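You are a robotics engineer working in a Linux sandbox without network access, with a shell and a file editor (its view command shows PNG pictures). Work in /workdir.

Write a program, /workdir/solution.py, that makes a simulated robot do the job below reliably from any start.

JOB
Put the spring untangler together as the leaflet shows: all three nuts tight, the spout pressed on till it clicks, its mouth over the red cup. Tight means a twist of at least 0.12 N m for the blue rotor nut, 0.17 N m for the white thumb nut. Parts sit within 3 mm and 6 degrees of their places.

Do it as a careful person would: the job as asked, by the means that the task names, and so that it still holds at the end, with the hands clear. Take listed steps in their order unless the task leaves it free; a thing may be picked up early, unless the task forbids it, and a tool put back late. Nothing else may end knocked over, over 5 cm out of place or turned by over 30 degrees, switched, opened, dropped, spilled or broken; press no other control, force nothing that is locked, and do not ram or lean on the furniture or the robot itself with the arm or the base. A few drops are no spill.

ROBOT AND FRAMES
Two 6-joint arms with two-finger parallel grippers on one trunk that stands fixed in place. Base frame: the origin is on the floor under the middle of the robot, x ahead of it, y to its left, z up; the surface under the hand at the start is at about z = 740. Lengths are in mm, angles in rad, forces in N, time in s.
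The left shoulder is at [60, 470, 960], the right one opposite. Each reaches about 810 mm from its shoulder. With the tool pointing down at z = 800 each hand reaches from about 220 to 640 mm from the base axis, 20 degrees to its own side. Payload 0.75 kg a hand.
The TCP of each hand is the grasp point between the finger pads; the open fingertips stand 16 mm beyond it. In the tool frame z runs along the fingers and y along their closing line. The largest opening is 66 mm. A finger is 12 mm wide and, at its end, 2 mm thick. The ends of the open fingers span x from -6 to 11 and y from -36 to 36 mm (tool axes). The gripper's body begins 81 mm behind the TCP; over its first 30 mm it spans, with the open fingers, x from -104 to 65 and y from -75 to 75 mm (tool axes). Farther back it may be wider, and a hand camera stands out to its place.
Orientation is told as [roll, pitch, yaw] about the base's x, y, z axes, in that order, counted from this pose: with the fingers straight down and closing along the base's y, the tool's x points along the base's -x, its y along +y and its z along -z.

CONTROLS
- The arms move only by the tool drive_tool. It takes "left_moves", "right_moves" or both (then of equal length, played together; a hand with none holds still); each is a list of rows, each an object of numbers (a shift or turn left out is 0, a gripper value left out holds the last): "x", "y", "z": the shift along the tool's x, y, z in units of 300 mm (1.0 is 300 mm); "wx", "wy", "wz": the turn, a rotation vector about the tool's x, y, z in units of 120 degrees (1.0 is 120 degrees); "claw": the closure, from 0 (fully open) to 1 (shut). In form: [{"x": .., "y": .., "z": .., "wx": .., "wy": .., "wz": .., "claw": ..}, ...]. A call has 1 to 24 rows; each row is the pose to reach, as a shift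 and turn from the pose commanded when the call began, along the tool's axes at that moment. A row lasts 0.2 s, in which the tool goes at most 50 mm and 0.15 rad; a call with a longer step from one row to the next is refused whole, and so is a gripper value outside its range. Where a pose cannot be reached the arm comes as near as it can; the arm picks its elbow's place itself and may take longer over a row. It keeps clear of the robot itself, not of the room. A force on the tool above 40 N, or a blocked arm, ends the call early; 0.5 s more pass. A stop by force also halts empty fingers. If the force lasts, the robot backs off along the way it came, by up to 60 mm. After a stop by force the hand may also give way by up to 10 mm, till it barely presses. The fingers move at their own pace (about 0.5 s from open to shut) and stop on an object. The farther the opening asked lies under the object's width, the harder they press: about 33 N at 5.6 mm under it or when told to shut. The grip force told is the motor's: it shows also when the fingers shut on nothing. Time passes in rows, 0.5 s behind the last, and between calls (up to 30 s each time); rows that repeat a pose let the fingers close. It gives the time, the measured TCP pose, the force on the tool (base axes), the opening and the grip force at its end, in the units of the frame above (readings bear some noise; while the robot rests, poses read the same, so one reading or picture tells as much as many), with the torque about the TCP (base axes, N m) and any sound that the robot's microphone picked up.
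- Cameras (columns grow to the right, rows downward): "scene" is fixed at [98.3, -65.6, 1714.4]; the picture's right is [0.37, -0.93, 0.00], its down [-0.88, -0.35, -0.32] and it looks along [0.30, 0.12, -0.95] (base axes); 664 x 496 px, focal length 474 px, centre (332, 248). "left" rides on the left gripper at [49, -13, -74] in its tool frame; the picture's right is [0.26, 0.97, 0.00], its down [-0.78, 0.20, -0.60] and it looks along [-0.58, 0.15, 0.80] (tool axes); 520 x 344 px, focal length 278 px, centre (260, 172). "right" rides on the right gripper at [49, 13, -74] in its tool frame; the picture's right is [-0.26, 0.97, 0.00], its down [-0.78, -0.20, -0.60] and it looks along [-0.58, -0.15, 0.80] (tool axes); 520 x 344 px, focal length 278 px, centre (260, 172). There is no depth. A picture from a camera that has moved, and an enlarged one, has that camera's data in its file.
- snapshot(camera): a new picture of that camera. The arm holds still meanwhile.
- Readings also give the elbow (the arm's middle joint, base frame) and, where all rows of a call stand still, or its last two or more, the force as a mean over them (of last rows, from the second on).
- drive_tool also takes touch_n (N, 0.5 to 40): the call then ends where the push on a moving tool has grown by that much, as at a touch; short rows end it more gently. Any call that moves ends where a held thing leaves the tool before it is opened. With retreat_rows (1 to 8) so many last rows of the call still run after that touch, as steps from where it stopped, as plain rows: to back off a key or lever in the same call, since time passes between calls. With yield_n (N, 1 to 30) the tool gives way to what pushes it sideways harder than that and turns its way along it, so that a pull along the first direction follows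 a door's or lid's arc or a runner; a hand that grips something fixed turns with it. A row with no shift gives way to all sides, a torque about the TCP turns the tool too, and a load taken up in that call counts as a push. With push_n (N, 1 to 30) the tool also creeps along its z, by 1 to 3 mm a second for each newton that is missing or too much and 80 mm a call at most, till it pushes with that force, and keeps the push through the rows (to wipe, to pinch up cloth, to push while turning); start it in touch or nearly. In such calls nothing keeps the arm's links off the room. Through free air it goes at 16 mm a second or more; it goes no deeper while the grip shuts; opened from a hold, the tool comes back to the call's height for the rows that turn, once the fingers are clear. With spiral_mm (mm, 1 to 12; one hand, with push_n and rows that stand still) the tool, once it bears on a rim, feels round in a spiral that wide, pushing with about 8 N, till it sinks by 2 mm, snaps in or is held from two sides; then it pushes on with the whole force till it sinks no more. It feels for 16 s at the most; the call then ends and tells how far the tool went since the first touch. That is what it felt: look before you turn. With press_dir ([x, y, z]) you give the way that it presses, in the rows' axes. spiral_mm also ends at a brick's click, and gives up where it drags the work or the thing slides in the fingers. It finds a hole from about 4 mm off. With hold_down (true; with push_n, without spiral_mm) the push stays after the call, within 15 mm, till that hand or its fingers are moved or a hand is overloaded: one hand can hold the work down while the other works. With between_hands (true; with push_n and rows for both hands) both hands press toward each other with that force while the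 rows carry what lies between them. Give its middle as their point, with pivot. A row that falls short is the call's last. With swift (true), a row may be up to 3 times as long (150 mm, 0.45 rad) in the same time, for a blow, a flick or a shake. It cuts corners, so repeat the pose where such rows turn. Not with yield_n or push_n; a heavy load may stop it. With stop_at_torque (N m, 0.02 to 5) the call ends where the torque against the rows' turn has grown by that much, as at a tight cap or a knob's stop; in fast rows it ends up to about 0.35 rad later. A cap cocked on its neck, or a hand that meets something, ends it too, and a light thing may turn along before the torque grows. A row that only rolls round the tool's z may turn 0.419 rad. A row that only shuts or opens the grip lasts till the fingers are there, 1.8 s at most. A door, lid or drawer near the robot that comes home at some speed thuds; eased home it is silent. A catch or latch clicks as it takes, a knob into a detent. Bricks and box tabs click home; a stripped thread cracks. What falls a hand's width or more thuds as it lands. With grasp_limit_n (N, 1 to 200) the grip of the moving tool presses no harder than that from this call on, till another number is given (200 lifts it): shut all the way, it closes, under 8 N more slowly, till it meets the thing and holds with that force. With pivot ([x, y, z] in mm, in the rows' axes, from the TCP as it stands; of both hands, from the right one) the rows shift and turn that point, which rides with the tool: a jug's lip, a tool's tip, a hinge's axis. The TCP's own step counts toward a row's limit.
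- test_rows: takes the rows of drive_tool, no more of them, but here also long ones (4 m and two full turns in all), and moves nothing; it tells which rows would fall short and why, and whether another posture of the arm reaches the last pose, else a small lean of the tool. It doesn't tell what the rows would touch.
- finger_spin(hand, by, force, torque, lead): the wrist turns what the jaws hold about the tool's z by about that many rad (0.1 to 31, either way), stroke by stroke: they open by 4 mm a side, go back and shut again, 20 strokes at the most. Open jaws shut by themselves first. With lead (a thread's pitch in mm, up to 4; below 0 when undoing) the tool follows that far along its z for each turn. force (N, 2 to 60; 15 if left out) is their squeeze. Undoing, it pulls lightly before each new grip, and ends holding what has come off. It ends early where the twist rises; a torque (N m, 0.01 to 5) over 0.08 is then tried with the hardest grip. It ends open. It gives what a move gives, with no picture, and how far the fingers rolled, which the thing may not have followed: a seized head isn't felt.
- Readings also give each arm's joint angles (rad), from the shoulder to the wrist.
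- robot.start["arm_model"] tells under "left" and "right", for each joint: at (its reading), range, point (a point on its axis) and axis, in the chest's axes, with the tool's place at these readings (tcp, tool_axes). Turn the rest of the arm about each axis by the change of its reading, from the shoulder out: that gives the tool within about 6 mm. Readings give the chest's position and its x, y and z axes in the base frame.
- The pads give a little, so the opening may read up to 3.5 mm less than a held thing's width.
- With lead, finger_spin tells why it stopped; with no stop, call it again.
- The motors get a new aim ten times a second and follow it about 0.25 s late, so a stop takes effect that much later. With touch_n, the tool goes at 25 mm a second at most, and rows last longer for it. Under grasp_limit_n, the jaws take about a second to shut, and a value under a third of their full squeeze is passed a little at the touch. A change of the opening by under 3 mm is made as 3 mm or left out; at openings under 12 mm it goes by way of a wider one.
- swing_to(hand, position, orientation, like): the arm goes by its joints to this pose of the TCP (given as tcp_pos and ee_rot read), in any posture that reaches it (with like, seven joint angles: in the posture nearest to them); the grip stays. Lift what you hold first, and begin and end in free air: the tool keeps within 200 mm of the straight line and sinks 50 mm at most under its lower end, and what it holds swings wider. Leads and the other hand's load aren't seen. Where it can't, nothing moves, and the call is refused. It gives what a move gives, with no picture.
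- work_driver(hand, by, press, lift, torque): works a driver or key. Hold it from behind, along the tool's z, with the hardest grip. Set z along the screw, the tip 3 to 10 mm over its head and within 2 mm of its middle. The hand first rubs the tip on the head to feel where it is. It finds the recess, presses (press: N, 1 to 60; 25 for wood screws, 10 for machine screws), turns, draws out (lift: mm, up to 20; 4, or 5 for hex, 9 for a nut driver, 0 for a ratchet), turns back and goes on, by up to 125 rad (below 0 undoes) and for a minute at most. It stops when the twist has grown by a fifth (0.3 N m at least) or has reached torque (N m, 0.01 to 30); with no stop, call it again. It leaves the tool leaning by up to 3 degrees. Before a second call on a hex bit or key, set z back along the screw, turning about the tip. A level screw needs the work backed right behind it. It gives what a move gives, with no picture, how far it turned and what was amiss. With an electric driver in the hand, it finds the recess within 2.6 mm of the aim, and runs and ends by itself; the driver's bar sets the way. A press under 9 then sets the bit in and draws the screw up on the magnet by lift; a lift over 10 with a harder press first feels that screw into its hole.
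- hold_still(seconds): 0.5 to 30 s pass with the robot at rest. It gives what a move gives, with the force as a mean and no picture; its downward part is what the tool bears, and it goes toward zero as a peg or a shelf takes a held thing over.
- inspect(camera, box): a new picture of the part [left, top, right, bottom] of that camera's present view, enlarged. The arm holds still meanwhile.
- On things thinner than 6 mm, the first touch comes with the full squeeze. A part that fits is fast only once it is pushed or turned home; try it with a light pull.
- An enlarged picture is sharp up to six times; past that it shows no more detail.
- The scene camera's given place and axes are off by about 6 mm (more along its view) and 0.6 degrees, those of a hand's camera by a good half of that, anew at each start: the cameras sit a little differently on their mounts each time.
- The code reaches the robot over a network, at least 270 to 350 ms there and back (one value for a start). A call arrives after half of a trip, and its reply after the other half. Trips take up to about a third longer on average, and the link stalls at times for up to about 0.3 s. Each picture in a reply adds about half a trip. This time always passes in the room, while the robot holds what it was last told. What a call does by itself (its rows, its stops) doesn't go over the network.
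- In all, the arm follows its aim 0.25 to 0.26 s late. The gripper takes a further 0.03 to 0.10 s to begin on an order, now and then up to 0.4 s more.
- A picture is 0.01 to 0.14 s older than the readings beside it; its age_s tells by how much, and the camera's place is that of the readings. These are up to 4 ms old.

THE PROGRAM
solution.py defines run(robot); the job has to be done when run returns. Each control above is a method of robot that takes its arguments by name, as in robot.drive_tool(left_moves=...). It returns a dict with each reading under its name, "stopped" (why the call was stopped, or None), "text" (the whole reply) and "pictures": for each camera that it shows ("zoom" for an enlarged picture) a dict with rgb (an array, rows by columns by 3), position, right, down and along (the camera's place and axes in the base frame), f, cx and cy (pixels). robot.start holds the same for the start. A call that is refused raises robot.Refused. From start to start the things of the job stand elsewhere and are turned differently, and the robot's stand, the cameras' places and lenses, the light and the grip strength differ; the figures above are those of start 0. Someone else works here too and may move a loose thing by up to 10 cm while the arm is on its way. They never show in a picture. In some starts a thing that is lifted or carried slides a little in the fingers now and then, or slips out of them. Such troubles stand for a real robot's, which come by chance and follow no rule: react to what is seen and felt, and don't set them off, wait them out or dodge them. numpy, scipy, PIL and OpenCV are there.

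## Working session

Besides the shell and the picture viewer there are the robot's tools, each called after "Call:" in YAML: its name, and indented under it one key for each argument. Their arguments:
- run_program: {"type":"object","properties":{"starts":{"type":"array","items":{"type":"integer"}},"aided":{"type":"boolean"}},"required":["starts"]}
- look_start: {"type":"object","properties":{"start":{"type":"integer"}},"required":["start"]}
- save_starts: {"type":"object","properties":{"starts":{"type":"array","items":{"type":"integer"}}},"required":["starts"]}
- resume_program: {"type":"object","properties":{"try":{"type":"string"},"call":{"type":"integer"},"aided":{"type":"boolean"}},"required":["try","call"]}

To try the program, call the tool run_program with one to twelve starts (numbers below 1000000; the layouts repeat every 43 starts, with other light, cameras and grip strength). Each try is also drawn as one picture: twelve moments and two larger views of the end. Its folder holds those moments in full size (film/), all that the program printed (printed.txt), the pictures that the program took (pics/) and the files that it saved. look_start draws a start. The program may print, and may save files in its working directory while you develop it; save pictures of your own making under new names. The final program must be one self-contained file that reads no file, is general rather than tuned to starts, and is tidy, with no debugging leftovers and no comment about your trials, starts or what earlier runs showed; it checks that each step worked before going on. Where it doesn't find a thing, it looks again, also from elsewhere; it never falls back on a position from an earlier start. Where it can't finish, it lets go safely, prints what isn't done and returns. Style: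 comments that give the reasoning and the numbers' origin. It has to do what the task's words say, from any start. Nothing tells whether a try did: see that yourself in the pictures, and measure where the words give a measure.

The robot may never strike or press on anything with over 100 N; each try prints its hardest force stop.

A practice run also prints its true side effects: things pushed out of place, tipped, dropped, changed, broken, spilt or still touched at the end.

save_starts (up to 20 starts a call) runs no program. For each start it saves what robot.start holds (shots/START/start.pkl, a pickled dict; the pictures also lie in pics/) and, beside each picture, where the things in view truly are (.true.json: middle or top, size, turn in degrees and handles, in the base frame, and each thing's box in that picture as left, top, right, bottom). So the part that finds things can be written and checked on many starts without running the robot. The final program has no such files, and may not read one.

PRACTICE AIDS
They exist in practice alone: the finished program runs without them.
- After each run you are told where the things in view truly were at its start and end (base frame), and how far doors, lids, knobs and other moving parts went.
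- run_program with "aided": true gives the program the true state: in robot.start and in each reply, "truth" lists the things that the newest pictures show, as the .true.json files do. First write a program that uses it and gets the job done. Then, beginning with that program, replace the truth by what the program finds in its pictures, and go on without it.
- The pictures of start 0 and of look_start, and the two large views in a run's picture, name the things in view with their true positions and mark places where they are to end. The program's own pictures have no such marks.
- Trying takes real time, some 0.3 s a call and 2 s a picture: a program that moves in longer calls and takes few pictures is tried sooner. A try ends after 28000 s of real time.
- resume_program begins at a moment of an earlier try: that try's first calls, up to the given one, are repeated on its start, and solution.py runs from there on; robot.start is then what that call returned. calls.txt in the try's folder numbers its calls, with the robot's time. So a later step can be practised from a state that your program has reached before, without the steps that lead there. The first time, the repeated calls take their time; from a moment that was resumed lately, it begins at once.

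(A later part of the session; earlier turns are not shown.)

```bash
cd /workdir && cat src/65_hands.py
```

```text
# -------------------------------------------------------------------------- handling the parts

HOVER = 55.0                                          # how far before a grip the hand looks
ASIDE = 45.0                                          # from there to a second viewpoint


class Grip:
    """A hold, turned about the part's axis, for one arm: G is the tool in the part's frame."""

    def __init__(self, cost, arm, hold, G):
        self.cost, self.arm, self.hold, self.G = cost, arm, hold, G


@lru_cache(maxsize=None)
def usable_holds(name, snug=False):
    """The holds at which the open gripper clears the part itself, also on the way in."""
    room = Room(skin(name))
    return [hold for hold in (map(Hold.snug, HOLDS[name]) if snug else HOLDS[name])
            if all(room.clearance(backed(hold.G, d), gripper(hold.opening)) > 1.5
                   for d in (0, 12, 30))]


def onward_holds(name, T, was_over):
    """The holds that get a part at T nearer to being fitted. The tool leans by 52 degrees at the
    most, so a part that was upside down is first laid on its side, then turned round from above."""
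    holds = usable_holds(name)
    if name == "spout" or T[2, 2] > 0.99:
        return [hold for hold in holds if hold.fits != (name == "spout")]
    if was_over and T[2, 2] > -0.5:
        return [hold for hold in holds if hold.G[2, 2] < 0.1]
    rest = flat(0, 0) @ RESTS[name][int(T[2, 2] < -0.5)]
    return [hold for hold in holds
            if any(tool[2, 2] < -0.6 and above_table(tool, gripper(hold.opening)) > 1.2
                   for tool in (rest @ S @ hold.G for S in ROUND[::12]))]


def attitudes(part, takers):
    """In which a part may be set down, the best first: none more fallen over than it is now.
    Failing all else, and with no taker in mind, it is let go just as it hangs in the hand."""
    rests = [rest for rest in RESTS[part.name]
             if part.name == "spout" or rest[2, 2] > part.T[2, 2] - 0.5]
    return rests + [laid(part.name, part.T)] * (not takers)


def lies_on(upper, lower):
    """Whether one loose part reaches over another."""
    above, below = (apply(part.T, skin(part.name)) for part in (upper, lower))
    over = cKDTree(below[:, :2]).query(above[:, :2])[0] < 1.5
    under = cKDTree(above[:, :2]).query(below[:, :2])[0] < 1.5
    return over.sum() > 40 and above[over, 2].mean() > below[under, 2].mean() + 3


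class Hands(Bench):
    """Picking things up, setting them down and passing them from hand to hand."""

    def each_grip(self, part, T, room, holds=None, turns=None, lift=45.0, arms=None):
        """The best way for each arm and hold to have the part at T."""
        for arm, hold in product(arms or self.arms.values(), usable_holds(part.name) if holds is None else holds):
            tools = [(strain(arm, T @ S @ hold.G)[0], T @ S @ hold.G) for S in turns or part.same
                     if (T @ S @ hold.G)[2, 2] < -0.5]
            best, cloud = (np.inf, None), gripper(hold.opening)
            for cost, tool in sorted(tools, key=lambda t: t[0]):
                if cost >= best[0]:
                    break
                ways = [backed(tool, HOVER), raised(tool, lift)]
                cost = max(cost, *(strain(arm, way)[0] for way in ways))
                if cost >= best[0] or above_table(tool, cloud) < 1.2:
                    continue
                clear = room.clearance(tool, cloud)
                for way in [backed(tool, 20), raised(tool, 20), *ways]:
                    clear = min(clear, room.clearance(way, cloud)) if clear > hold.margin else clear
                if clear > hold.margin:
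                    best = min(best, (cost + (7 / clear) ** 2, tool), key=lambda t: t[0])
            if best[1] is not None:
                yield Grip(best[0] + hold.cost, arm, hold, inv(T) @ best[1])

    def grips(self, *what, **how):
        return sorted(self.each_grip(*what, **how), key=lambda grip: grip.cost)

    def graspable(self, part, room):
        return any(self.each_grip(part, part.T, room))

    def carried(self, part, grip, T, room, turns, lift):
        """The best of T's turns for a part that is held with this grip; None if none will do."""
        grips = self.grips(part, T, room, [grip.hold.slid(grip.G)], turns, lift, [grip.arm])
        return T @ grips[0].G @ inv(grip.G) if grips else None

    def grip_of(self, arm):
        part, H = arm.holding
        return Grip(0.0, arm, part.hold, inv(H))

    # Picking up and setting down.

    def reach_for(self, part, grip):
        """Puts the open fingers round a thing, looking at it twice on the way."""
        arm, hold = grip.arm, grip.hold
        wide = self.room().clearance(backed(part.T @ grip.G, HOVER), gripper(WIDEST)) > 6
        opening = WIDEST if wide else hold.opening
        arm.open_to(min(opening, max(arm.opening, hold.opening)), grasp_limit_n=200)
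        self.travel(arm, backed(part.T @ grip.G, HOVER))
        if abs(arm.opening - opening) > 2:
            arm.open_to(opening)
        if self.holder(part):
            self.size_up(arm, part)
        else:
            self.clutter.carve(self.rig.snapshot(arm.hand))
            self.look_at(arm, part, 4.0)
        if min(self.room([part]).clearance(part.T @ grip.G, gripper(hold.opening)) - 1.0,
               above_table(part.T @ grip.G, gripper(hold.opening))) < 0:
            raise Trouble(f"there is no room for the fingers at the {part.name}")
        arm.open_to(hold.opening)
        if norm(gap(arm.tool(), backed(part.T @ grip.G, HOVER))[:3]) > 25:
            self.travel(arm, backed(part.T @ grip.G, HOVER))
        self.slide(arm, backed(part.T @ grip.G, 22))
        arm.home_in(backed(part.T @ grip.G, 22), across=1.5, height=4, degrees=1.5)
        self.look_at(arm, part, 1.0)
        if norm(gap(arm.tool(), backed(part.T @ grip.G, 22))[:3]) > 20:
            raise Trouble(f"the hand has lost its way to the {part.name}")
        self.slide(arm, backed(part.T @ grip.G, 2), speed=5.0)
        arm.home_in(part.T @ grip.G, (0, 0, 10), across=0.9 if "nut" in part.name else 1.2,
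                    height=1.2, degrees=1.2)

    def close(self, arm, part, hold):
        arm.open_to(0, grasp_limit_n=GRIP_LIMIT.get(part.name, 200))
        # The pads give, so the opening reads up to 3.5 mm less than the width.
        if not max(0.3, hold.width - 5) < arm.opening < hold.width + 3:
            arm.open_to(hold.opening, grasp_limit_n=200)
            self.back_off(arm)
            raise Trouble(f"the fingers didn't close on the {part.name} as they should")

    def pick_up(self, part, grip):
        """From the table or out of the other hand."""
        arm, giver = grip.arm, self.holder(part)
        self.reach_for(part, grip)
        self.close(arm, part, grip.hold)
        H = inv(arm.tool()) @ part.T
        H[1, 3] -= apply(H @ grip.G, (0, 0, 10))[1]                    # closing has centred it
        if giver:
            self.let_go(giver)
        arm.holding, part.hold, part.astray = (part, H), grip.hold, False
        part.came_from = None if giver else part.T
        if giver:
            self.back_off(giver)
            self.measure_held(arm, giver.hand)        # its own camera sees it from one end only
        else:
            self.lift(arm, 40)
        self.measure_held(arm)

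    def lift(self, arm, height):
        """Lifts what is held; but if it doesn't follow a light pull, the hand lets go."""
        start, part = arm.tool(), arm.holding[0]
        for pull in (14, 24):
            self.slide(arm, raised(start, pull), speed=5.0)
            if (arm.tool() - start)[2, 3] > 4:
                return self.slide(arm, raised(start, height), speed=8.0)
        self.let_go(arm)
        part.fitted = norm((part.T - self.base.T @ part.place)[:2, 3]) < 4
        self.back_off(arm)
        raise Trouble(f"the {part.name} is fast where it is")

    def let_go(self, arm):
        part, H = arm.holding
        part.T, arm.holding = arm.tool() @ H, None
        arm.relax()                                   # else the hand would drop as it opens
        arm.open_to(part.hold.opening, grasp_limit_n=200)

    def back_off(self, arm):
        self.slide(arm, backed(arm.tool(), 20), speed=5.0)
        if arm.joints(backed(arm.tool(), HOVER - 20)) is not None:
            self.slide(arm, backed(arm.tool(), HOVER - 20))

    def set_down(self, arm, T):
        part = arm.holding[0]
        self.travel(arm, raised(T, 30) @ inv(arm.holding[1]))
        self.measure_held(arm)
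        self.slide(arm, raised(T, 5) @ inv(arm.holding[1]), speed=6.0)
        arm.home_in(raised(T, 4) @ inv(arm.holding[1]), across=3, height=3, degrees=1.5, tries=8)
        self.lower(arm, T @ inv(arm.holding[1]))
        self.let_go(arm)
        part.T = levelled(part.name, part.T)
        self.back_off(arm)
        self.look_at(arm, part, 3.0)

    # Moving parts about on the table.

    def spots(self, part, arm, takers, rest):
        """Free places for a part in this attitude, the best first: its pose there, and the turns
        that fit in."""
        space = self.clutter.space(np.vstack([
            self.room([part]).points, self.later_room(part).points,
            *(apply(B, skin("base")) for B in self.course)]))
        xy = self.clutter.xy[::2, ::2].reshape(-1, 2)
        far, stretch = (np.min([np.linalg.norm(xy - SHOULDER[a.hand][:2], axis=1) for a in arms], 0)
                        for arms in (takers or [arm], [arm]))
        remote = (((far - 520).clip(0) / 35) ** 2 + ((stretch - 520).clip(0) / 70) ** 2
                  + ((260 - xy[:, 0]).clip(0) / 20) ** 2
                  + np.linalg.norm(xy - part.T[:2, 3], axis=1) / 500)
        spins = part.same[::2] if abs(rest[2, 2]) < 0.99 else ROUND[:1]
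        foot = np.unique((apply(rest, skin(part.name)) / 9).round() * (9, 9, 0), axis=0)
        spare = np.array([space[self.clutter.cells(xy[:, None] + apply(S, foot)[:, :2])].min(1)
                          for S in ROUND]).T
        most, chosen, spots = spare.max(1), [], []
        for k in np.argsort(np.where(most < 7, np.inf, remote + (24 / most.clip(1)) ** 2)):
            if most[k] < 7 or len(chosen) == 16:
                break
            if all(norm(xy[k] - at) >= 25 for at in chosen):
                chosen.append(xy[k])
                turns = [[inv(rest) @ S @ rest @ spin for spin in spins]
                         for S, mm in zip(ROUND, spare[k]) if mm >= max(min(most[k] - 6, 16), 7)]
                # A fallen part can be righted from one end only, so each turn is a place of its own.
                spots += [(flat(*xy[k]) @ rest, some)
                          for some in (turns[::2] if len(spins) > 1 else [sum(turns, [])])]
        return spots

    def spot(self, part, grip, takers, spots):
        """The first of these places to which this grip can take a part, and where one of the
        takers (if any are named) can go on with it."""
        room, later = self.room([part]), self.later_room(part)
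        for T, turns in spots:
            T = self.carried(part, grip, T, room, turns, 30)
            if T is None:
                continue
            # Either hand may right a fallen part.
            arms = takers if T[2, 2] > 0.9 or part.name == "spout" else None
            holds = onward_holds(part.name, T, part.T[2, 2] < -0.9)
            if ((not takers or any(self.each_grip(part, T, later, holds, arms=arms)))
                    and not self.hems_in(part, T)):
                return T
        return None

    def hems_in(self, part, T):
        """Whether a part set down at T would keep the hands from a neighbour."""
        there = [smeared(apply(T, skin(part.name)), 6)]
        return any(not self.graspable(p, self.later_room(p, [part], there))
                   and self.graspable(p, self.later_room(p, [part]))
                   for p in self.loose() if p is not part and norm((p.T - T)[:2, 3]) < 150)

    def shift(self, part, takers):
        """Moves a loose part to a free spot, if possible one where a taker can get at it.
        Tells whether there was a way."""
        self.uncover(part)
        room, snug = self.room([part]), usable_holds(part.name, snug=True)
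        grips = self.grips(part, part.T, room) or self.grips(part, part.T, room, snug)
        for rest in attitudes(part, takers):
            spots, tried = {}, []
            for grip in grips:
                # The lean decides how far out the part can be set down, so each lean gets its turn.
                tried.append((grip.arm, round(grip.G[2, 2], 1)))
                if tried.count(tried[-1]) > 3:
                    continue
                if grip.arm not in spots:
                    spots[grip.arm] = self.spots(part, grip.arm, takers, rest)
                if self.spot(part, grip, takers, spots[grip.arm]) is not None:
                    log(f"  moving the {part.name} with the {grip.arm.hand} hand")
                    self.pick_up(part, grip)
                    self.put_away(grip.arm, takers)
                    return True
        return False

    def put_away(self, arm, takers):
        part, H = arm.holding
        part.T = arm.tool() @ H
        for wanted in (takers, []):
            for rest in attitudes(part, wanted):
                T = self.spot(part, self.grip_of(arm), wanted, self.spots(part, arm, wanted, rest))
                if T is not None:
                    return self.set_down(arm, T)
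        if part.came_from is None:
            raise Trouble(f"there is nowhere to set the {part.name} down")
        self.set_down(arm, part.came_from)

    def free_hands(self, but=None):
        for arm in self.arms.values():
            if arm.holding and arm.holding[0] is not but:
                self.put_away(arm, self.takers(arm.holding[0]))

    def takers(self, part):
        """The arm that is to take a part from the table."""
        at = apply(self.site(), part.place[:3, 3])
        arm = min(self.arms.values(), key=lambda arm: norm((at - SHOULDER[arm.hand])[:2]))
        return [self.other(arm) if part.name == "spout" else arm]

    def clear_away(self, part):
        return self.shift(part, self.takers(part)) or self.shift(part, [])

    def uncover(self, part):
        for other in self.loose():
            if other is not part and lies_on(other, part) and not self.clear_away(other):
                raise Trouble(f"the {other.name} can't be taken off the {part.name}")

    def make_room(self, part):
        """Moves the neighbours that keep the hands from a part; tells whether there were any."""
        if self.graspable(part, self.room([part])):
            return False
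        near = sorted(self.loose(), key=lambda p: norm((p.T - part.T)[:3, 3]))[1:4]
        return any(self.graspable(part, self.room([part, *group])) and all(map(self.clear_away, group))
                   for count in (1, 2) for group in combinations(near, count))

    def free_and_move(self, part):
        return self.clear_away(part) or self.make_room(part) and self.clear_away(part)

    # From hand to hand.

    def meeting(self, given, placings):
        """The other hand's best grip on a part that is held with `given`, and the part's pose in
        the air for that; None if the two hands would be in each other's way."""
        giver, best = given.arm, (np.inf, None, None)
        there = Room(*(apply(backed(given.G, d), gripper(given.hold.opening)[:, :3]) for d in (0, 25)))
        for grip in placings:
            clear = min(there.clearance(backed(grip.G, d), gripper(grip.hold.opening))
                        for d in (0, 25, HOVER))
            if grip.arm is giver or clear < 4:
                continue
            # The hands lean toward each other alike, each from its own side.
            down = unit(given.G[:3, 2] + grip.G[:3, 2])
            across = unit(given.G[:3, 2] - grip.G[:3, 2]) * MIRROR[giver.hand]
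            R = np.array([np.cross(down, across), across, -down])
            stations = [(g.arm, backed(g.G, d)) for g in (given, grip) for d in (0, HOVER)]
            stations.append((grip.arm, pose(ASIDE * given.G[:3, 2]) @ backed(grip.G, HOVER)))
            for _ in range(60):
                T = pose(self.rng.uniform((280, -70, 1000), (420, 70, 1070)),
                         turn(self.rng.normal(size=3) * (0.15, 0.3, 0.5)) @ R)
                cost = (grip.cost + (10 / clear) ** 2
                        + np.mean([strain(arm, T @ G)[0] for arm, G in stations]))
                if cost < best[0]:
                    best = cost, grip, T
        return best

    def size_up(self, arm, part):
        """Finds a part that the other hand holds out. With both hands leaning, the arms disagree
        by up to 15 mm, and one view tells little of distance; so a second is taken from aside."""
        cov = spinless(part, seen_from(pose(middle_of(part.name, part.T)), part.T, 7, 2.5))
        picture, found = self.close_view(arm.hand, part, part.T, cov, 25)
        if picture is not None:
            self.slide(arm, pose(ASIDE * self.other(arm).tool()[:3, 2]) @ arm.tool())
            found = self.close_view(arm.hand, part, found.T, cov, 25, [picture])[1]
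        if not convincing(part.name, found):
            raise Trouble(f"the {part.name} doesn't show in the other hand")
        part.T = found.T

    def hand_over(self, part, giver, placings):
        _, grip, T = self.meeting(self.grip_of(giver), placings)
        if grip is None:
            return self.put_away(giver, self.takers(part))
        log(f"  passing the {part.name} to the {grip.arm.hand} hand")
        self.travel(giver, T @ inv(giver.holding[1]))
        self.measure_held(giver)
        part.T = giver.tool() @ giver.holding[1]
        self.pick_up(part, grip)
```

```bash
cd /workdir && cat src/70_fitting.py
```

```text
# ----------------------------------------------------------------------------- fitting the parts

# Farthest from a shoulder, along the table, that the upright tool works over the rods' tips.
UPRIGHT_REACH = 552.0
# The task asks for 0.12 and 0.17 N m; the rest is margin for what the wrist's reading is off.
TWIST = {"blue nut": 0.22, "white nut": 0.27}
# A nut slides down its rod to this height over its seat; there the thread, of 1 mm pitch, takes it.
THREAD, PITCH = 5.8, 1.0
# A nut is spun by its upper half, since the hand sinks a little with the strokes.
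SPIN_HEIGHT = 2.5
# How far over its seat a part is brought before it is turned or pressed home.
STAND_OFF = {"blue nut": THREAD, "white nut": THREAD, "spout": 4.0}
# Where a part is tried, round the place that the pictures give for it.
PECKS = [np.zeros(3)] * 4 + [rz(2.4 * k) @ (0.7 + 0.1 * k, 0, 0) for k in range(8)]
RIM = np.vstack([np.linspace((*a, 0), (*b, 0), 20) for a, b in zip(PLATE, np.roll(PLATE, 1, 0))])


def overreach(B):
    """How far the places that need an upright tool lie beyond the nearer arm's reach."""
    places = apply(B, [(0, ROD_Y, 0), (0, -ROD_Y, 0), (SPIGOT_X, 0, 0), (0, 0, 0)])[:, :2]
    far = np.min([np.linalg.norm(places - at[:2], axis=1) for at in SHOULDER.values()], axis=0)
    return far.max() - UPRIGHT_REACH


def drawn(B, x, shift, swerve=0.0):
    """The base after its point (x, 0) has been drawn by a short shift. It swivels like a trailer:
    its friction centres on the plate's middle and resists turning as if it acted 100 mm from
    there, or about twice as far where the pads' friction on the wide dish adds to it."""
    lever = (x - PLATE[:, 0].mean()) * B[:3, 0]
    yaw = yaw_of(B) + swerve + np.cross(lever, shift)[2] / (lever @ lever + (100 + x) ** 2)
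    return flat(*(apply(B, (x, 0, 0)) + shift)[:2], yaw, B[2, 3]) @ pose((-x, 0, 0))


def too_near(distances, passing, final):
    """Whether the plate's rim (a row for each pose) comes nearer than this, and than it is now."""
    now, *later = distances.min(1)
    return min(later) < min(passing, now - 1) or later[-1] < min(final, now - 1)


class Fitter(Hands):
    """The things that are done to the base."""

    # Drawing the base into reach.

    def plan_drag(self, stuck):
        """The grip and the course that disturb the fewest parts, and none that is `stuck`.

        The arms are ten times softer across their reach than along it, so the base is drawn
        roughly toward the shoulder.
        """
        B, loose = self.base.T, [p for p in self.loose() if p not in stuck]
        fixed = self.clutter.space(self.room([self.base, *loose]).points)
        others = [(p, cKDTree(apply(p.T, skin(p.name))[:, :2])) for p in loose]
        fitted = [apply(B @ A, shape.skin()) for shape, A in self.body(self.base)[1:]]
        grips, plans = self.grips(self.base, B, self.room([self.base], fitted), lift=0), []
        for arm, x in {(grip.arm, grip.hold.contact[0]): 0 for grip in grips}:
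            inward = unit((SHOULDER[arm.hand] - apply(B, (x, 0, 0))) * (1, 1, 0))
            for aside, length in product(range(-45, 46, 5), range(20, 300, 10)):
                course, count = [B], length // 35 + 1
                for _ in range(count):
                    course.append(drawn(course[-1], x, rz(aside * DEG) @ inward * length / count))
                rims, over = np.array([apply(A, RIM) for A in course]), overreach(course[-1])
                if (not -50 < over < max(-10, overreach(B) - 30)
                        or too_near(fixed[self.clutter.cells(rims)], 14, 14)):
                    continue
                blockers = [p for p, tree in others if too_near(tree.query(rims[..., :2])[0], 10, 18)]
                # A course that gets it only part of the way is a last resort.
                cost = (len(blockers) + length / 120 + over / 50 + (aside / 35) ** 2 + (aside / 32) ** 6
                        + abs(yaw_of(inv(B) @ course[-1])) + (over >= -10) * (8 + over / 10))
                plans.append((cost, arm, x, course, blockers))
        itself, best = Room(apply(B, skin("base")), *fitted), (np.inf, None, [], [])
        for cost, arm, x, course, blockers in sorted(plans, key=lambda plan: plan[0]):
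            room = self.room([self.base, *blockers]) if cost < best[0] else None
            way = unit(apply(course[-1] - B, (x, 0, 0)))
            for grip in [g for g in grips if g.arm is arm and g.hold.contact[0] == x]:
                # A pull across the pads is held by their shape, one along them by friction only.
                total = cost + 1.2 * (1 - (way @ (B @ grip.G)[:3, 1]) ** 2)
                if total + 0.3 * grip.cost >= best[0]:
                    continue
                tools = [(pose(apply(A - B, (x, 0, 0))) @ B @ grip.G, A) for A in course[1:]]
                tools.append((backed(tools[-1][0], HOVER), course[-1]))
                worst, cloud = max(strain(arm, T)[0] for T, _ in tools), gripper(grip.hold.opening)
                total += 0.3 * max(worst, grip.cost)
                if total < best[0] and all(
                        room.clearance(T, cloud) > 6 and itself.clearance(B @ inv(A) @ T, cloud) > 3
                        for T, A in tools):
                    best = total, grip, course, blockers
        if best[1] is None:
            raise Trouble("there is no way to draw the base into reach")
        return best[1:]

    def drag(self, grip):
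        """The base weighs more than a hand may lift, but it slides with about 12 N. It is drawn
        along its course a little at a time, for as long as it follows and its way is clear."""
        arm, x, course = grip.arm, grip.hold.contact[0], self.course
        self.reach_for(self.base, grip)
        self.close(arm, self.base, grip.hold)
        space = self.clutter.space(self.room([self.base]).points)
        start, pin, trim = arm.tool(), apply(self.base.T, (x, 0, 0)), np.zeros(3)
        pull = 11 * unit(apply(course[-1] - course[0], (x, 0, 0))) + 3 * UP
        for goal in course[1:]:
            B, target = self.base.T, apply(goal, (x, 0, 0))
            # With each step it swivels by up to 5 degrees more or less than foreseen.
            ahead = [drawn(B, x, t * (target - apply(B, (x, 0, 0))), t * swerve * DEG)
                     for swerve, t in product((-5, 5), (0.5, 1))]
            rims = np.array([apply(A, RIM) for A in (B, *ahead)])
            q = arm.joints(pose((target - pin + trim) * (1, 1, 0)) @ start, arm.q)
            if q is None or goal is not course[1] and too_near(space[self.clutter.cells(rims)], 3, 3):
                break
            lead = arm.pushing(pull, q - arm.q) - arm.q + sag(arm.q)
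            stopped = arm.ease_to(q - sag(q) + lead)["stopped"]
            held = pin + (arm.tool() - start)[:3, 3]
            trim = np.clip(trim + 0.7 * (target - held), -12, 12)      # the soft arm gives way
            self.base.T = drawn(B, x, held - apply(B, (x, 0, 0)))
            seen = not stopped and self.look_at_base(arm, 4.0)
            log("  drawn", (inv(goal) @ self.base.T)[:2, 3], yaw_of(inv(goal) @ self.base.T) / DEG, held - apply(self.base.T, (x, 0, 0)), arm.force, seen)  #DEV
            if not seen or norm((held - apply(self.base.T, (x, 0, 0)))[:2]) > 6:
                break
        arm.relax()
        arm.open_to(grip.hold.opening)
        self.back_off(arm)
        self.find_base(arm)

    def hemmed_in(self):
        """The loose parts that no hand could get at once the untangler stands beside them."""
        return [p for p in self.loose() if norm((p.T - self.site())[:2, 3]) < 230
                and not self.graspable(p, self.later_room(p, self.parts))]

    def draw_base_near(self):
        self.free_hands()
        stuck = []
        for _ in range(14):
            self.course = []
            if overreach(self.base.T) < 0:
                for part in self.hemmed_in():
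                    self.free_and_move(part)
                return
            grip, self.course, blockers = self.plan_drag(stuck)
            for part in blockers:
                if not self.free_and_move(part):
                    stuck.append(part)
                    break
            else:
                for part in self.hemmed_in():
                    self.free_and_move(part)
                log(f"  drawing the base by {(self.site() - self.base.T)[:2, 3].round()} mm with "
                    f"the {grip.arm.hand} hand")
                self.drag(grip)
                stuck = []
        raise Trouble("the base doesn't come into reach")

    # Putting a part on.

    def placings(self, part):
        """The grips with which a part can be put in its place."""
        holds = [hold for hold in usable_holds(part.name) if hold.fits]
        grips = self.grips(part, self.base.T @ part.place, self.room([part]), holds, part.turns,
                           part.hover)
        # The camera looks to one side of its fingers. It should see the part, and the base past it.
        T = raised(self.base.T @ part.place, part.hover)
        for grip in grips:
            lens = copy(self.rig.lenses[grip.arm.hand])
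            lens.pose = T @ grip.G @ grip.arm.mount()
            grip.cost += 2 * (middle_of(part.name, inv(grip.G))[1] * MIRROR[grip.arm.hand] > 10)
            grip.cost += 2 * (len(Sight(lens, self.body(self.base), self.base.T,
                                        [(part.shape, T)]).points) < 110)
        return grips

    def fetch(self, part):
        """Gets the part into a hand that can fit it; returns that arm."""
        for _ in range(7):
            placings, arm = self.placings(part), self.holder(part)
            costs = {(grip.arm, grip.hold): grip.cost for grip in placings}
            if not placings:
                raise Trouble(f"no hand can get to the place of the {part.name}")
            if arm and (arm, part.hold) in costs:
                return arm
            if arm:
                self.hand_over(part, arm, placings)
                continue
            self.uncover(part)
            grips = self.grips(part, part.T, self.room([part]))
            ways = [(grip.cost + costs.get((grip.arm, grip.hold), np.inf), grip) for grip in grips]
            # The spout lies on its side, so it has to change hands to be held from above.
            if part.name == "spout":
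                ways += [(grip.cost + self.meeting(grip, placings)[0], grip) for grip in grips[:30]]
            cost, grip = min(ways, key=lambda way: way[0], default=(np.inf, None))
            if cost < np.inf:
                self.pick_up(part, grip)
            elif not (self.shift(part, self.takers(part)) or self.make_room(part)
                      or self.shift(part, [])):
                self.doubt_place(part)
                raise Trouble(f"no hand can get at the {part.name}")
        if not self.holder(part):
            self.doubt_place(part)
        raise Trouble(f"the {part.name} doesn't get to a hand that can fit it")

    def put_on(self, part, arm):
        """Brings the held part over its place and lowers it there.

        The hand strays by up to 1.5 mm on its way down, more than the holes allow. So where the
        part comes to rest too high, it is lifted a little and tried again, later also round about.
        """
        T = self.carried(part, self.grip_of(arm), self.base.T @ part.place, self.room(), part.turns,
                         part.hover)
        if T is None:
            self.put_away(arm, self.takers(part))
            raise Trouble(f"the {part.name} lay badly in the fingers")
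        part.place, depth = inv(self.base.T) @ T, STAND_OFF.get(part.name, 0.0)

        def tool(height, aside=np.zeros(3)):
            return pose(aside + height * UP) @ self.base.T @ part.place @ inv(arm.holding[1])

        def off():
            return gap(self.base.T @ part.place, arm.tool() @ arm.holding[1])
        self.travel(arm, tool(part.hover))
        if not self.look_at_base(arm, 1.0):
            self.find_base(arm)
            self.travel(arm, tool(part.hover))
        self.measure_held(arm)
        rest, inside, self.rig.clicked = part.entry, 0, False
        # Low over the base, the edges that show through the drum would be taken for its own.
        opaque = part.name != "drum"
        for k, aside in enumerate(PECKS):
            if k and k % 3 == 0 and not opaque:
                self.slide(arm, tool(part.hover), speed=6.0)
                self.measure_held(arm)
            self.slide(arm, tool(rest + 6), speed=6.0)
            if k % 3 == 0:
                if opaque:
                    self.measure_held(arm)
                self.look_at_base(arm, 1.0)
            arm.home_in(tool(rest + 2.5, aside), arm.holding[1][:3, 3], across=0.5, height=1.5,
                        degrees=1.2, tries=10)
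            if arm.dip(off()[2] - max(rest - 3, depth + 1)):
                self.lower(arm, tool(depth))
                if opaque:
                    self.measure_held(arm)            # it may have given way in the fingers
            straight = norm(off()[:2]) < 3.5 and norm(off()[3:5]) < 6 * DEG
            rest = min(off()[2], part.entry + 2) if straight else part.entry
            log("  peck", k, off() / ([1] * 3 + [DEG] * 3))  #DEV
            # Heights are measured to about 2 mm, so one that keeps coming up gets more leeway.
            if self.rig.clicked or straight and rest < depth + 2.2 + min(inside, 2):
                return
            inside += rest < part.entry - 4
        raise Trouble(f"the {part.name} doesn't go on")

    def press_home(self, part, arm):
        """Presses straight down, harder and harder, until it clicks."""
        for force in range(8, 50, 4):
            if self.rig.clicked or arm.ease_to(arm.pushing(-force * UP))["stopped"]:
                break
            log("  press", force, arm.force, gap(self.base.T @ part.place, arm.tool() @ arm.holding[1]))  #DEV
        arm.relax()
        if not self.rig.clicked:
            raise Trouble(f"the {part.name} hasn't clicked")
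        part.tight = True

    def seat(self, part, arm, shift=1.5, degrees=2.5):
        """How a fitted part sits, as a six-vector from its place; None if it doesn't show."""
        place = self.base.T @ part.place
        cov = spinless(part, spread([shift, shift, 3.0], degrees))
        found = self.close_view(arm.hand, part, raised(place, max(part.height, 0)), cov, 12)[1]
        log("  seat", part.name, found.edges, found.paint, found.count, gap(place, found.T) / ([1] * 3 + [DEG] * 3))  #DEV
        return gap(place, found.T) if found.count >= 20 and found.edges > 0.42 else None

    def confirm(self, part, arm):
        """Sees that a part sits within the task's 3 mm and 6 degrees. One view can mislead, so
        it takes three against it before the part counts as loose again."""
        seats = []
        for k in range(3):
            if k:
                self.look_from_above(arm, apply(self.base.T, part.place[:3, 3]))
            self.check_base(arm, 1.0)
            seat = self.seat(part, arm)
            if seat is not None:
                if norm(seat[:3] - max(part.height, 0) * UP) < 2.6 and norm(seat[3:]) < 5 * DEG:
                    return
                seats.append(seat)
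        if part.tight:                                # pulling at it would only lift the base
            if seats:
                self.doubts.add(f"the {part.name} is fast, but looks off its place")
            return
        part.fitted, part.astray = False, True
        part.T = self.base.T @ part.place @ nudge(np.median(seats, axis=0)) if seats else None
        if seats or not self.search([part]):
            raise Trouble(f"the {part.name} doesn't sit right")
        part.fitted = True
        self.doubts.add(f"the {part.name} was felt to go on, but doesn't show")

    # Nuts.

    def spinning(self, part):
        """The tool's pose for turning a nut on its rod."""
        return raised(self.base.T @ part.place, max(part.height, 0) + SPIN_HEIGHT) @ part.hold.G

    def take_nut(self, part):
        """Puts the open fingers round a nut that is on its rod; returns the arm."""
        holds = [hold for hold in HOLDS[part.name] if hold.fits]
        grips = self.grips(part, self.base.T @ part.place, self.room([part]), holds)
        if not grips:
            raise Trouble(f"no hand can get to the {part.name}")
        arm, part.hold = grips[0].arm, grips[0].hold.slid(grips[0].G)
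        arm.open_to(part.hold.opening, grasp_limit_n=200)
        self.travel(arm, backed(self.spinning(part), HOVER - 12))
        if not self.look_at_base(arm, 2.0):
            self.find_base(arm)
            self.travel(arm, backed(self.spinning(part), HOVER - 12))
        # Counted turns tell its height better than a picture, unless it hasn't followed them.
        seat = self.seat(part, arm, shift=0.5, degrees=0.3)
        if seat is not None and abs(seat[2] - part.height) > 3:
            part.height = float(np.clip(seat[2], 0, THREAD))
        self.slide(arm, backed(self.spinning(part), 18))
        arm.home_in(backed(self.spinning(part), 18), across=2, height=4, degrees=1.5)
        self.slide(arm, self.spinning(part), speed=5.0)
        arm.relax()
        return arm

    def centre_on(self, part, arm):
        """Sets the wrist's axis on the rod's, as it drifts a little with every stroke."""
        R, before = arm.tool()[:3, :3], arm.aim
        lag = np.clip(arm.q - arm.aim - sag(arm.q), -STICKING, STICKING)
        arm.home_in(pose(self.spinning(part)[:3, 3], turn(np.cross(R[:, 2], -UP)) @ R), (0, 0, 10),
                    across=1.0, height=1.8, degrees=1.5, tries=8)
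        if arm.aim is not before:                     # the next stroke will shake the joints loose
            arm.ease_to(arm.q - sag(arm.q) - lag)

    def stroke(self, part, arm):
        """The wrist's angles between which the fingers, opened round a nut, keep clear."""
        points = self.room([part]).points
        room = Room(points[points[:, 2] > arm.tool()[2, 3] - FINGER_TIP + 6])
        angles = np.arange(-2.8, 2.81, 0.1)
        cloud = gripper(part.hold.width + 6)
        clear = np.array([room.clearance(arm.tool(np.r_[arm.q[:5], a]), cloud) for a in angles])
        runs, _ = ndimage.label(clear > min(8.0, clear.max() - 1))
        run = runs[np.argmin(np.where(runs > 0, abs(angles - arm.q[5]), np.inf))]
        # After three quarters of a turn each new grip centres the hand across the last one.
        return angles[runs == run][:48][[0, -1]][::MIRROR[arm.hand]]

    def tighten(self, part, arm, last):
        """Turns on slowly with the hardest grip. Tells whether the twist has stopped the wrist
        twice running before it got to `last`."""
        way, stops = MIRROR[arm.hand], 0
        arm.open_to(0, grasp_limit_n=200)
        while stops < 2 and way * (last - arm.q[5]) > 0.15:
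            arm.roll_to(arm.q[5])                     # the stop counts from the twist at the start
            before = arm.q[5]
            reply = arm.roll_to(before + way * min(way * (last - before), 0.8), step=0.035,
                                stop_at_torque=TWIST[part.name])
            stops = stops + 1 if "torque" in (reply["stopped"] or "") else 0
            log("  tighten", round(abs(arm.q[5] - before), 2), stops, arm.opening)  #DEV
            if reply["stopped"] and not stops:
                raise Trouble(f"the {arm.hand} arm was stopped: {reply['stopped']}")
        return stops == 2

    def screw(self, part, stop_short=0.0):
        """Turns a nut down, stroke by stroke, until it is tight or `stop_short` over its seat."""
        if part.tight or stop_short and part.height < stop_short + 0.1:
            return
        arm = self.take_nut(part)
        self.centre_on(part, arm)
        first, last = self.stroke(part, arm)
        way, opening, seated = MIRROR[arm.hand], part.hold.width + 6, False
        log("  stroke", arm.hand, first, last)  #DEV
        while not part.tight and (not stop_short or part.height > stop_short + 0.1):
            if part.height < -4:
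                raise Trouble(f"the {part.name} turns without getting tight")
            # The closed fingers follow the nut; if they end up off its place, the base has crept.
            crept = norm((arm.tool() - self.spinning(part))[:2, 3]) > 1.2
            self.checked(arm, arm.roll_to(first, opening))
            if crept:
                self.look_at_base(arm, 1.0)
            self.centre_on(part, arm)
            if not stop_short and (seated or part.height < 0.3):
                part.tight = self.tighten(part, arm, last)
            else:
                # A light grip slips at about 0.2 N m, so a late stop does the thread no harm.
                angle = min(abs(last - first), (part.height - stop_short) * 2 * PI / PITCH)
                reply = arm.roll_to(first + way * angle, 0, 0.4 if part.height > 1.3 else 0.2,
                                    grasp_limit_n=15, stop_at_torque=0.1)
                seated = bool(reply["stopped"]) and part.height < 2.5
            part.height -= PITCH * max(abs(arm.q[5] - first), 0.6) / (2 * PI)
            log("  turned", round(part.height, 2), seated, crept, arm.opening, (arm.tool() - self.spinning(part))[:3, 3])  #DEV
            if abs(arm.opening - part.hold.width) > 3.5:
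                raise Trouble(f"the fingers have lost the {part.name}")
        arm.open_to(opening, grasp_limit_n=200)
        self.back_off(arm)
        if part.tight:
            part.height = 0.0
            self.confirm(part, arm)
```

```bash
cd /workdir && cat src/80_job.py
```

```text
# ------------------------------------------------------------------------------------- the job

class Job(Fitter):
    """The leaflet's steps, and what is done when one goes wrong."""

    def steps(self):
        rotor, blue, drum, lid, white, twin, cup, spout, funnel = self.parts
        # One white nut alone would tip the lid, so the first waits just over its seat.
        return [("calibrate the cameras on the base", self.calibrate),
                ("find the parts", self.survey),
                ("draw the base into reach", self.draw_base_near),
                ("put the rotor on", lambda: self.add(rotor)),
                ("screw the blue nut tight", lambda: self.add_nut(blue)),
                ("put the drum on", lambda: self.add(drum)),
                ("put the lid on", lambda: self.add(lid)),
                ("run the first white nut down", lambda: self.add_nut(white, 0.6)),
                ("screw the second white nut tight", lambda: self.add_nut(twin)),
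                ("screw the first white nut tight", lambda: self.add_nut(white)),
                ("put the cup in its dish", lambda: self.add(cup)),
                ("press the spout on", lambda: self.add(spout)),
                ("put the funnel in its socket", lambda: self.add(funnel)),
                ("look the work over", self.look_over)]

    def survey(self):
        for part in self.search([self.board, *self.parts]):
            log(f"  the {part.name} doesn't show yet")

    def add(self, part):
        """Fits a part, unless that is done, and sees that it sits right."""
        arm = self.takers(part)[0]
        self.free_hands(but=part)
        if not part.fitted:
            self.choose(part)
            if not self.placings(part):
                self.draw_base_near()
            arm = self.fetch(part)
            self.put_on(part, arm)
            if part.name == "spout":
                self.press_home(part, arm)
            part.fitted, part.height = True, THREAD * (part.name in TWIST)
            self.let_go(arm)
            self.back_off(arm)
        self.confirm(part, arm)

    def add_nut(self, part, stop_short=0.0):
        if not part.fitted:
            self.add(part)
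        self.free_hands()
        self.screw(part, stop_short)

    def choose(self, part):
        """Makes sure that the part's whereabouts are known; of two alike, it gets the handier."""
        if self.holder(part):
            return
        shoulder = SHOULDER[self.takers(part)[0].hand]
        alike = [p for p in self.loose() if p.name == part.name]
        if alike:
            nearest = min(alike, key=lambda p: norm(p.T[:3, 3] - shoulder))
            part.T, nearest.T = nearest.T, part.T
        elif self.search([part]):
            raise Trouble(f"the {part.name} is nowhere to be seen")

    def look_over(self):
        """The parts that a later step might have brushed against."""
        for part in self.parts[-3:]:
            self.add(part)

    def withdraw(self, arm):
        """Gets a hand out of whatever it is in or on."""
        room, cloud = self.room(extra=[self.outline(self.other(arm))]), self.load(arm)
        if min(room.clearance(arm.tool(), cloud), above_table(arm.tool(), cloud)) > 15:
            return
        arm.relax()
        if arm.holding:
            self.lift(arm, 32)
        else:
            arm.open_to(arm.opening + 8, grasp_limit_n=200)
            self.back_off(arm)

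    def recover(self, afresh):
        """Frees the hands, with `afresh` also of what they hold, and takes stock."""
        self.course = []
        for arm in sorted(self.arms.values(), key=lambda arm: bool(arm.holding)):
            self.withdraw(arm)
            if arm.holding and afresh:
                self.put_away(arm, self.takers(arm.holding[0]))
            if not arm.holding:
                self.park(arm)
        if self.calibrated:
            self.review()

    def review(self):
        """Something has moved, so other things may have, too."""
        lost = [p for p in self.parts if not p.fitted and not self.holder(p) and p.T is None]
        due = next((p for p in self.parts if not p.fitted), None)
        known = [self.base, *self.loose()]
        if due in lost and due.astray:
            self.search_on_top(due)
            lost = [p for p in lost if p.T is None]
        for arm in self.arms.values():
            self.park(arm)
        unseen = [p for p in known if not convincing(
            p.name, self.close_view("scene", p, p.T, resting(p, p.T, 1.0), 12)[1])]
        for part in unseen:                           # it may only be hidden from the scene camera
            arm = self.watcher(part.T[:3, 3])
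            if part is self.base:
                self.find_base(arm)
            else:
                self.look_from_above(arm, middle_of(part.name, part.T))
                lost += [part] * (not self.update(arm, part, 3.0))
        self.search(lost)

    def persist(self, step):
        for attempt in range(6):
            try:
                if attempt:
                    self.recover(afresh=attempt % 2 == 0)
                step()
                return True
            except Trouble as trouble:
                log(f"  {trouble}")
        return False

    def leave(self):
        """Sets down what is still held and takes the hands away."""
        for arm in sorted(self.arms.values(), key=lambda arm: bool(arm.holding)):
            for move in (self.withdraw, lambda arm: arm.holding and self.put_away(arm, []), self.park):
                try:
                    move(arm)
                except Trouble as trouble:
                    log(f"  {trouble}")


def run(robot):
    job = Job(robot)
    steps = job.steps()
    while steps:
        log(steps[0][0])
        if not job.persist(steps[0][1]):
            break
        steps.pop(0)
    job.leave()
    for doubt in sorted(job.doubts):
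        log("In doubt:", doubt)
    log("Not done: " + "; ".join(title for title, _ in steps) if steps else "All steps are done.")
```

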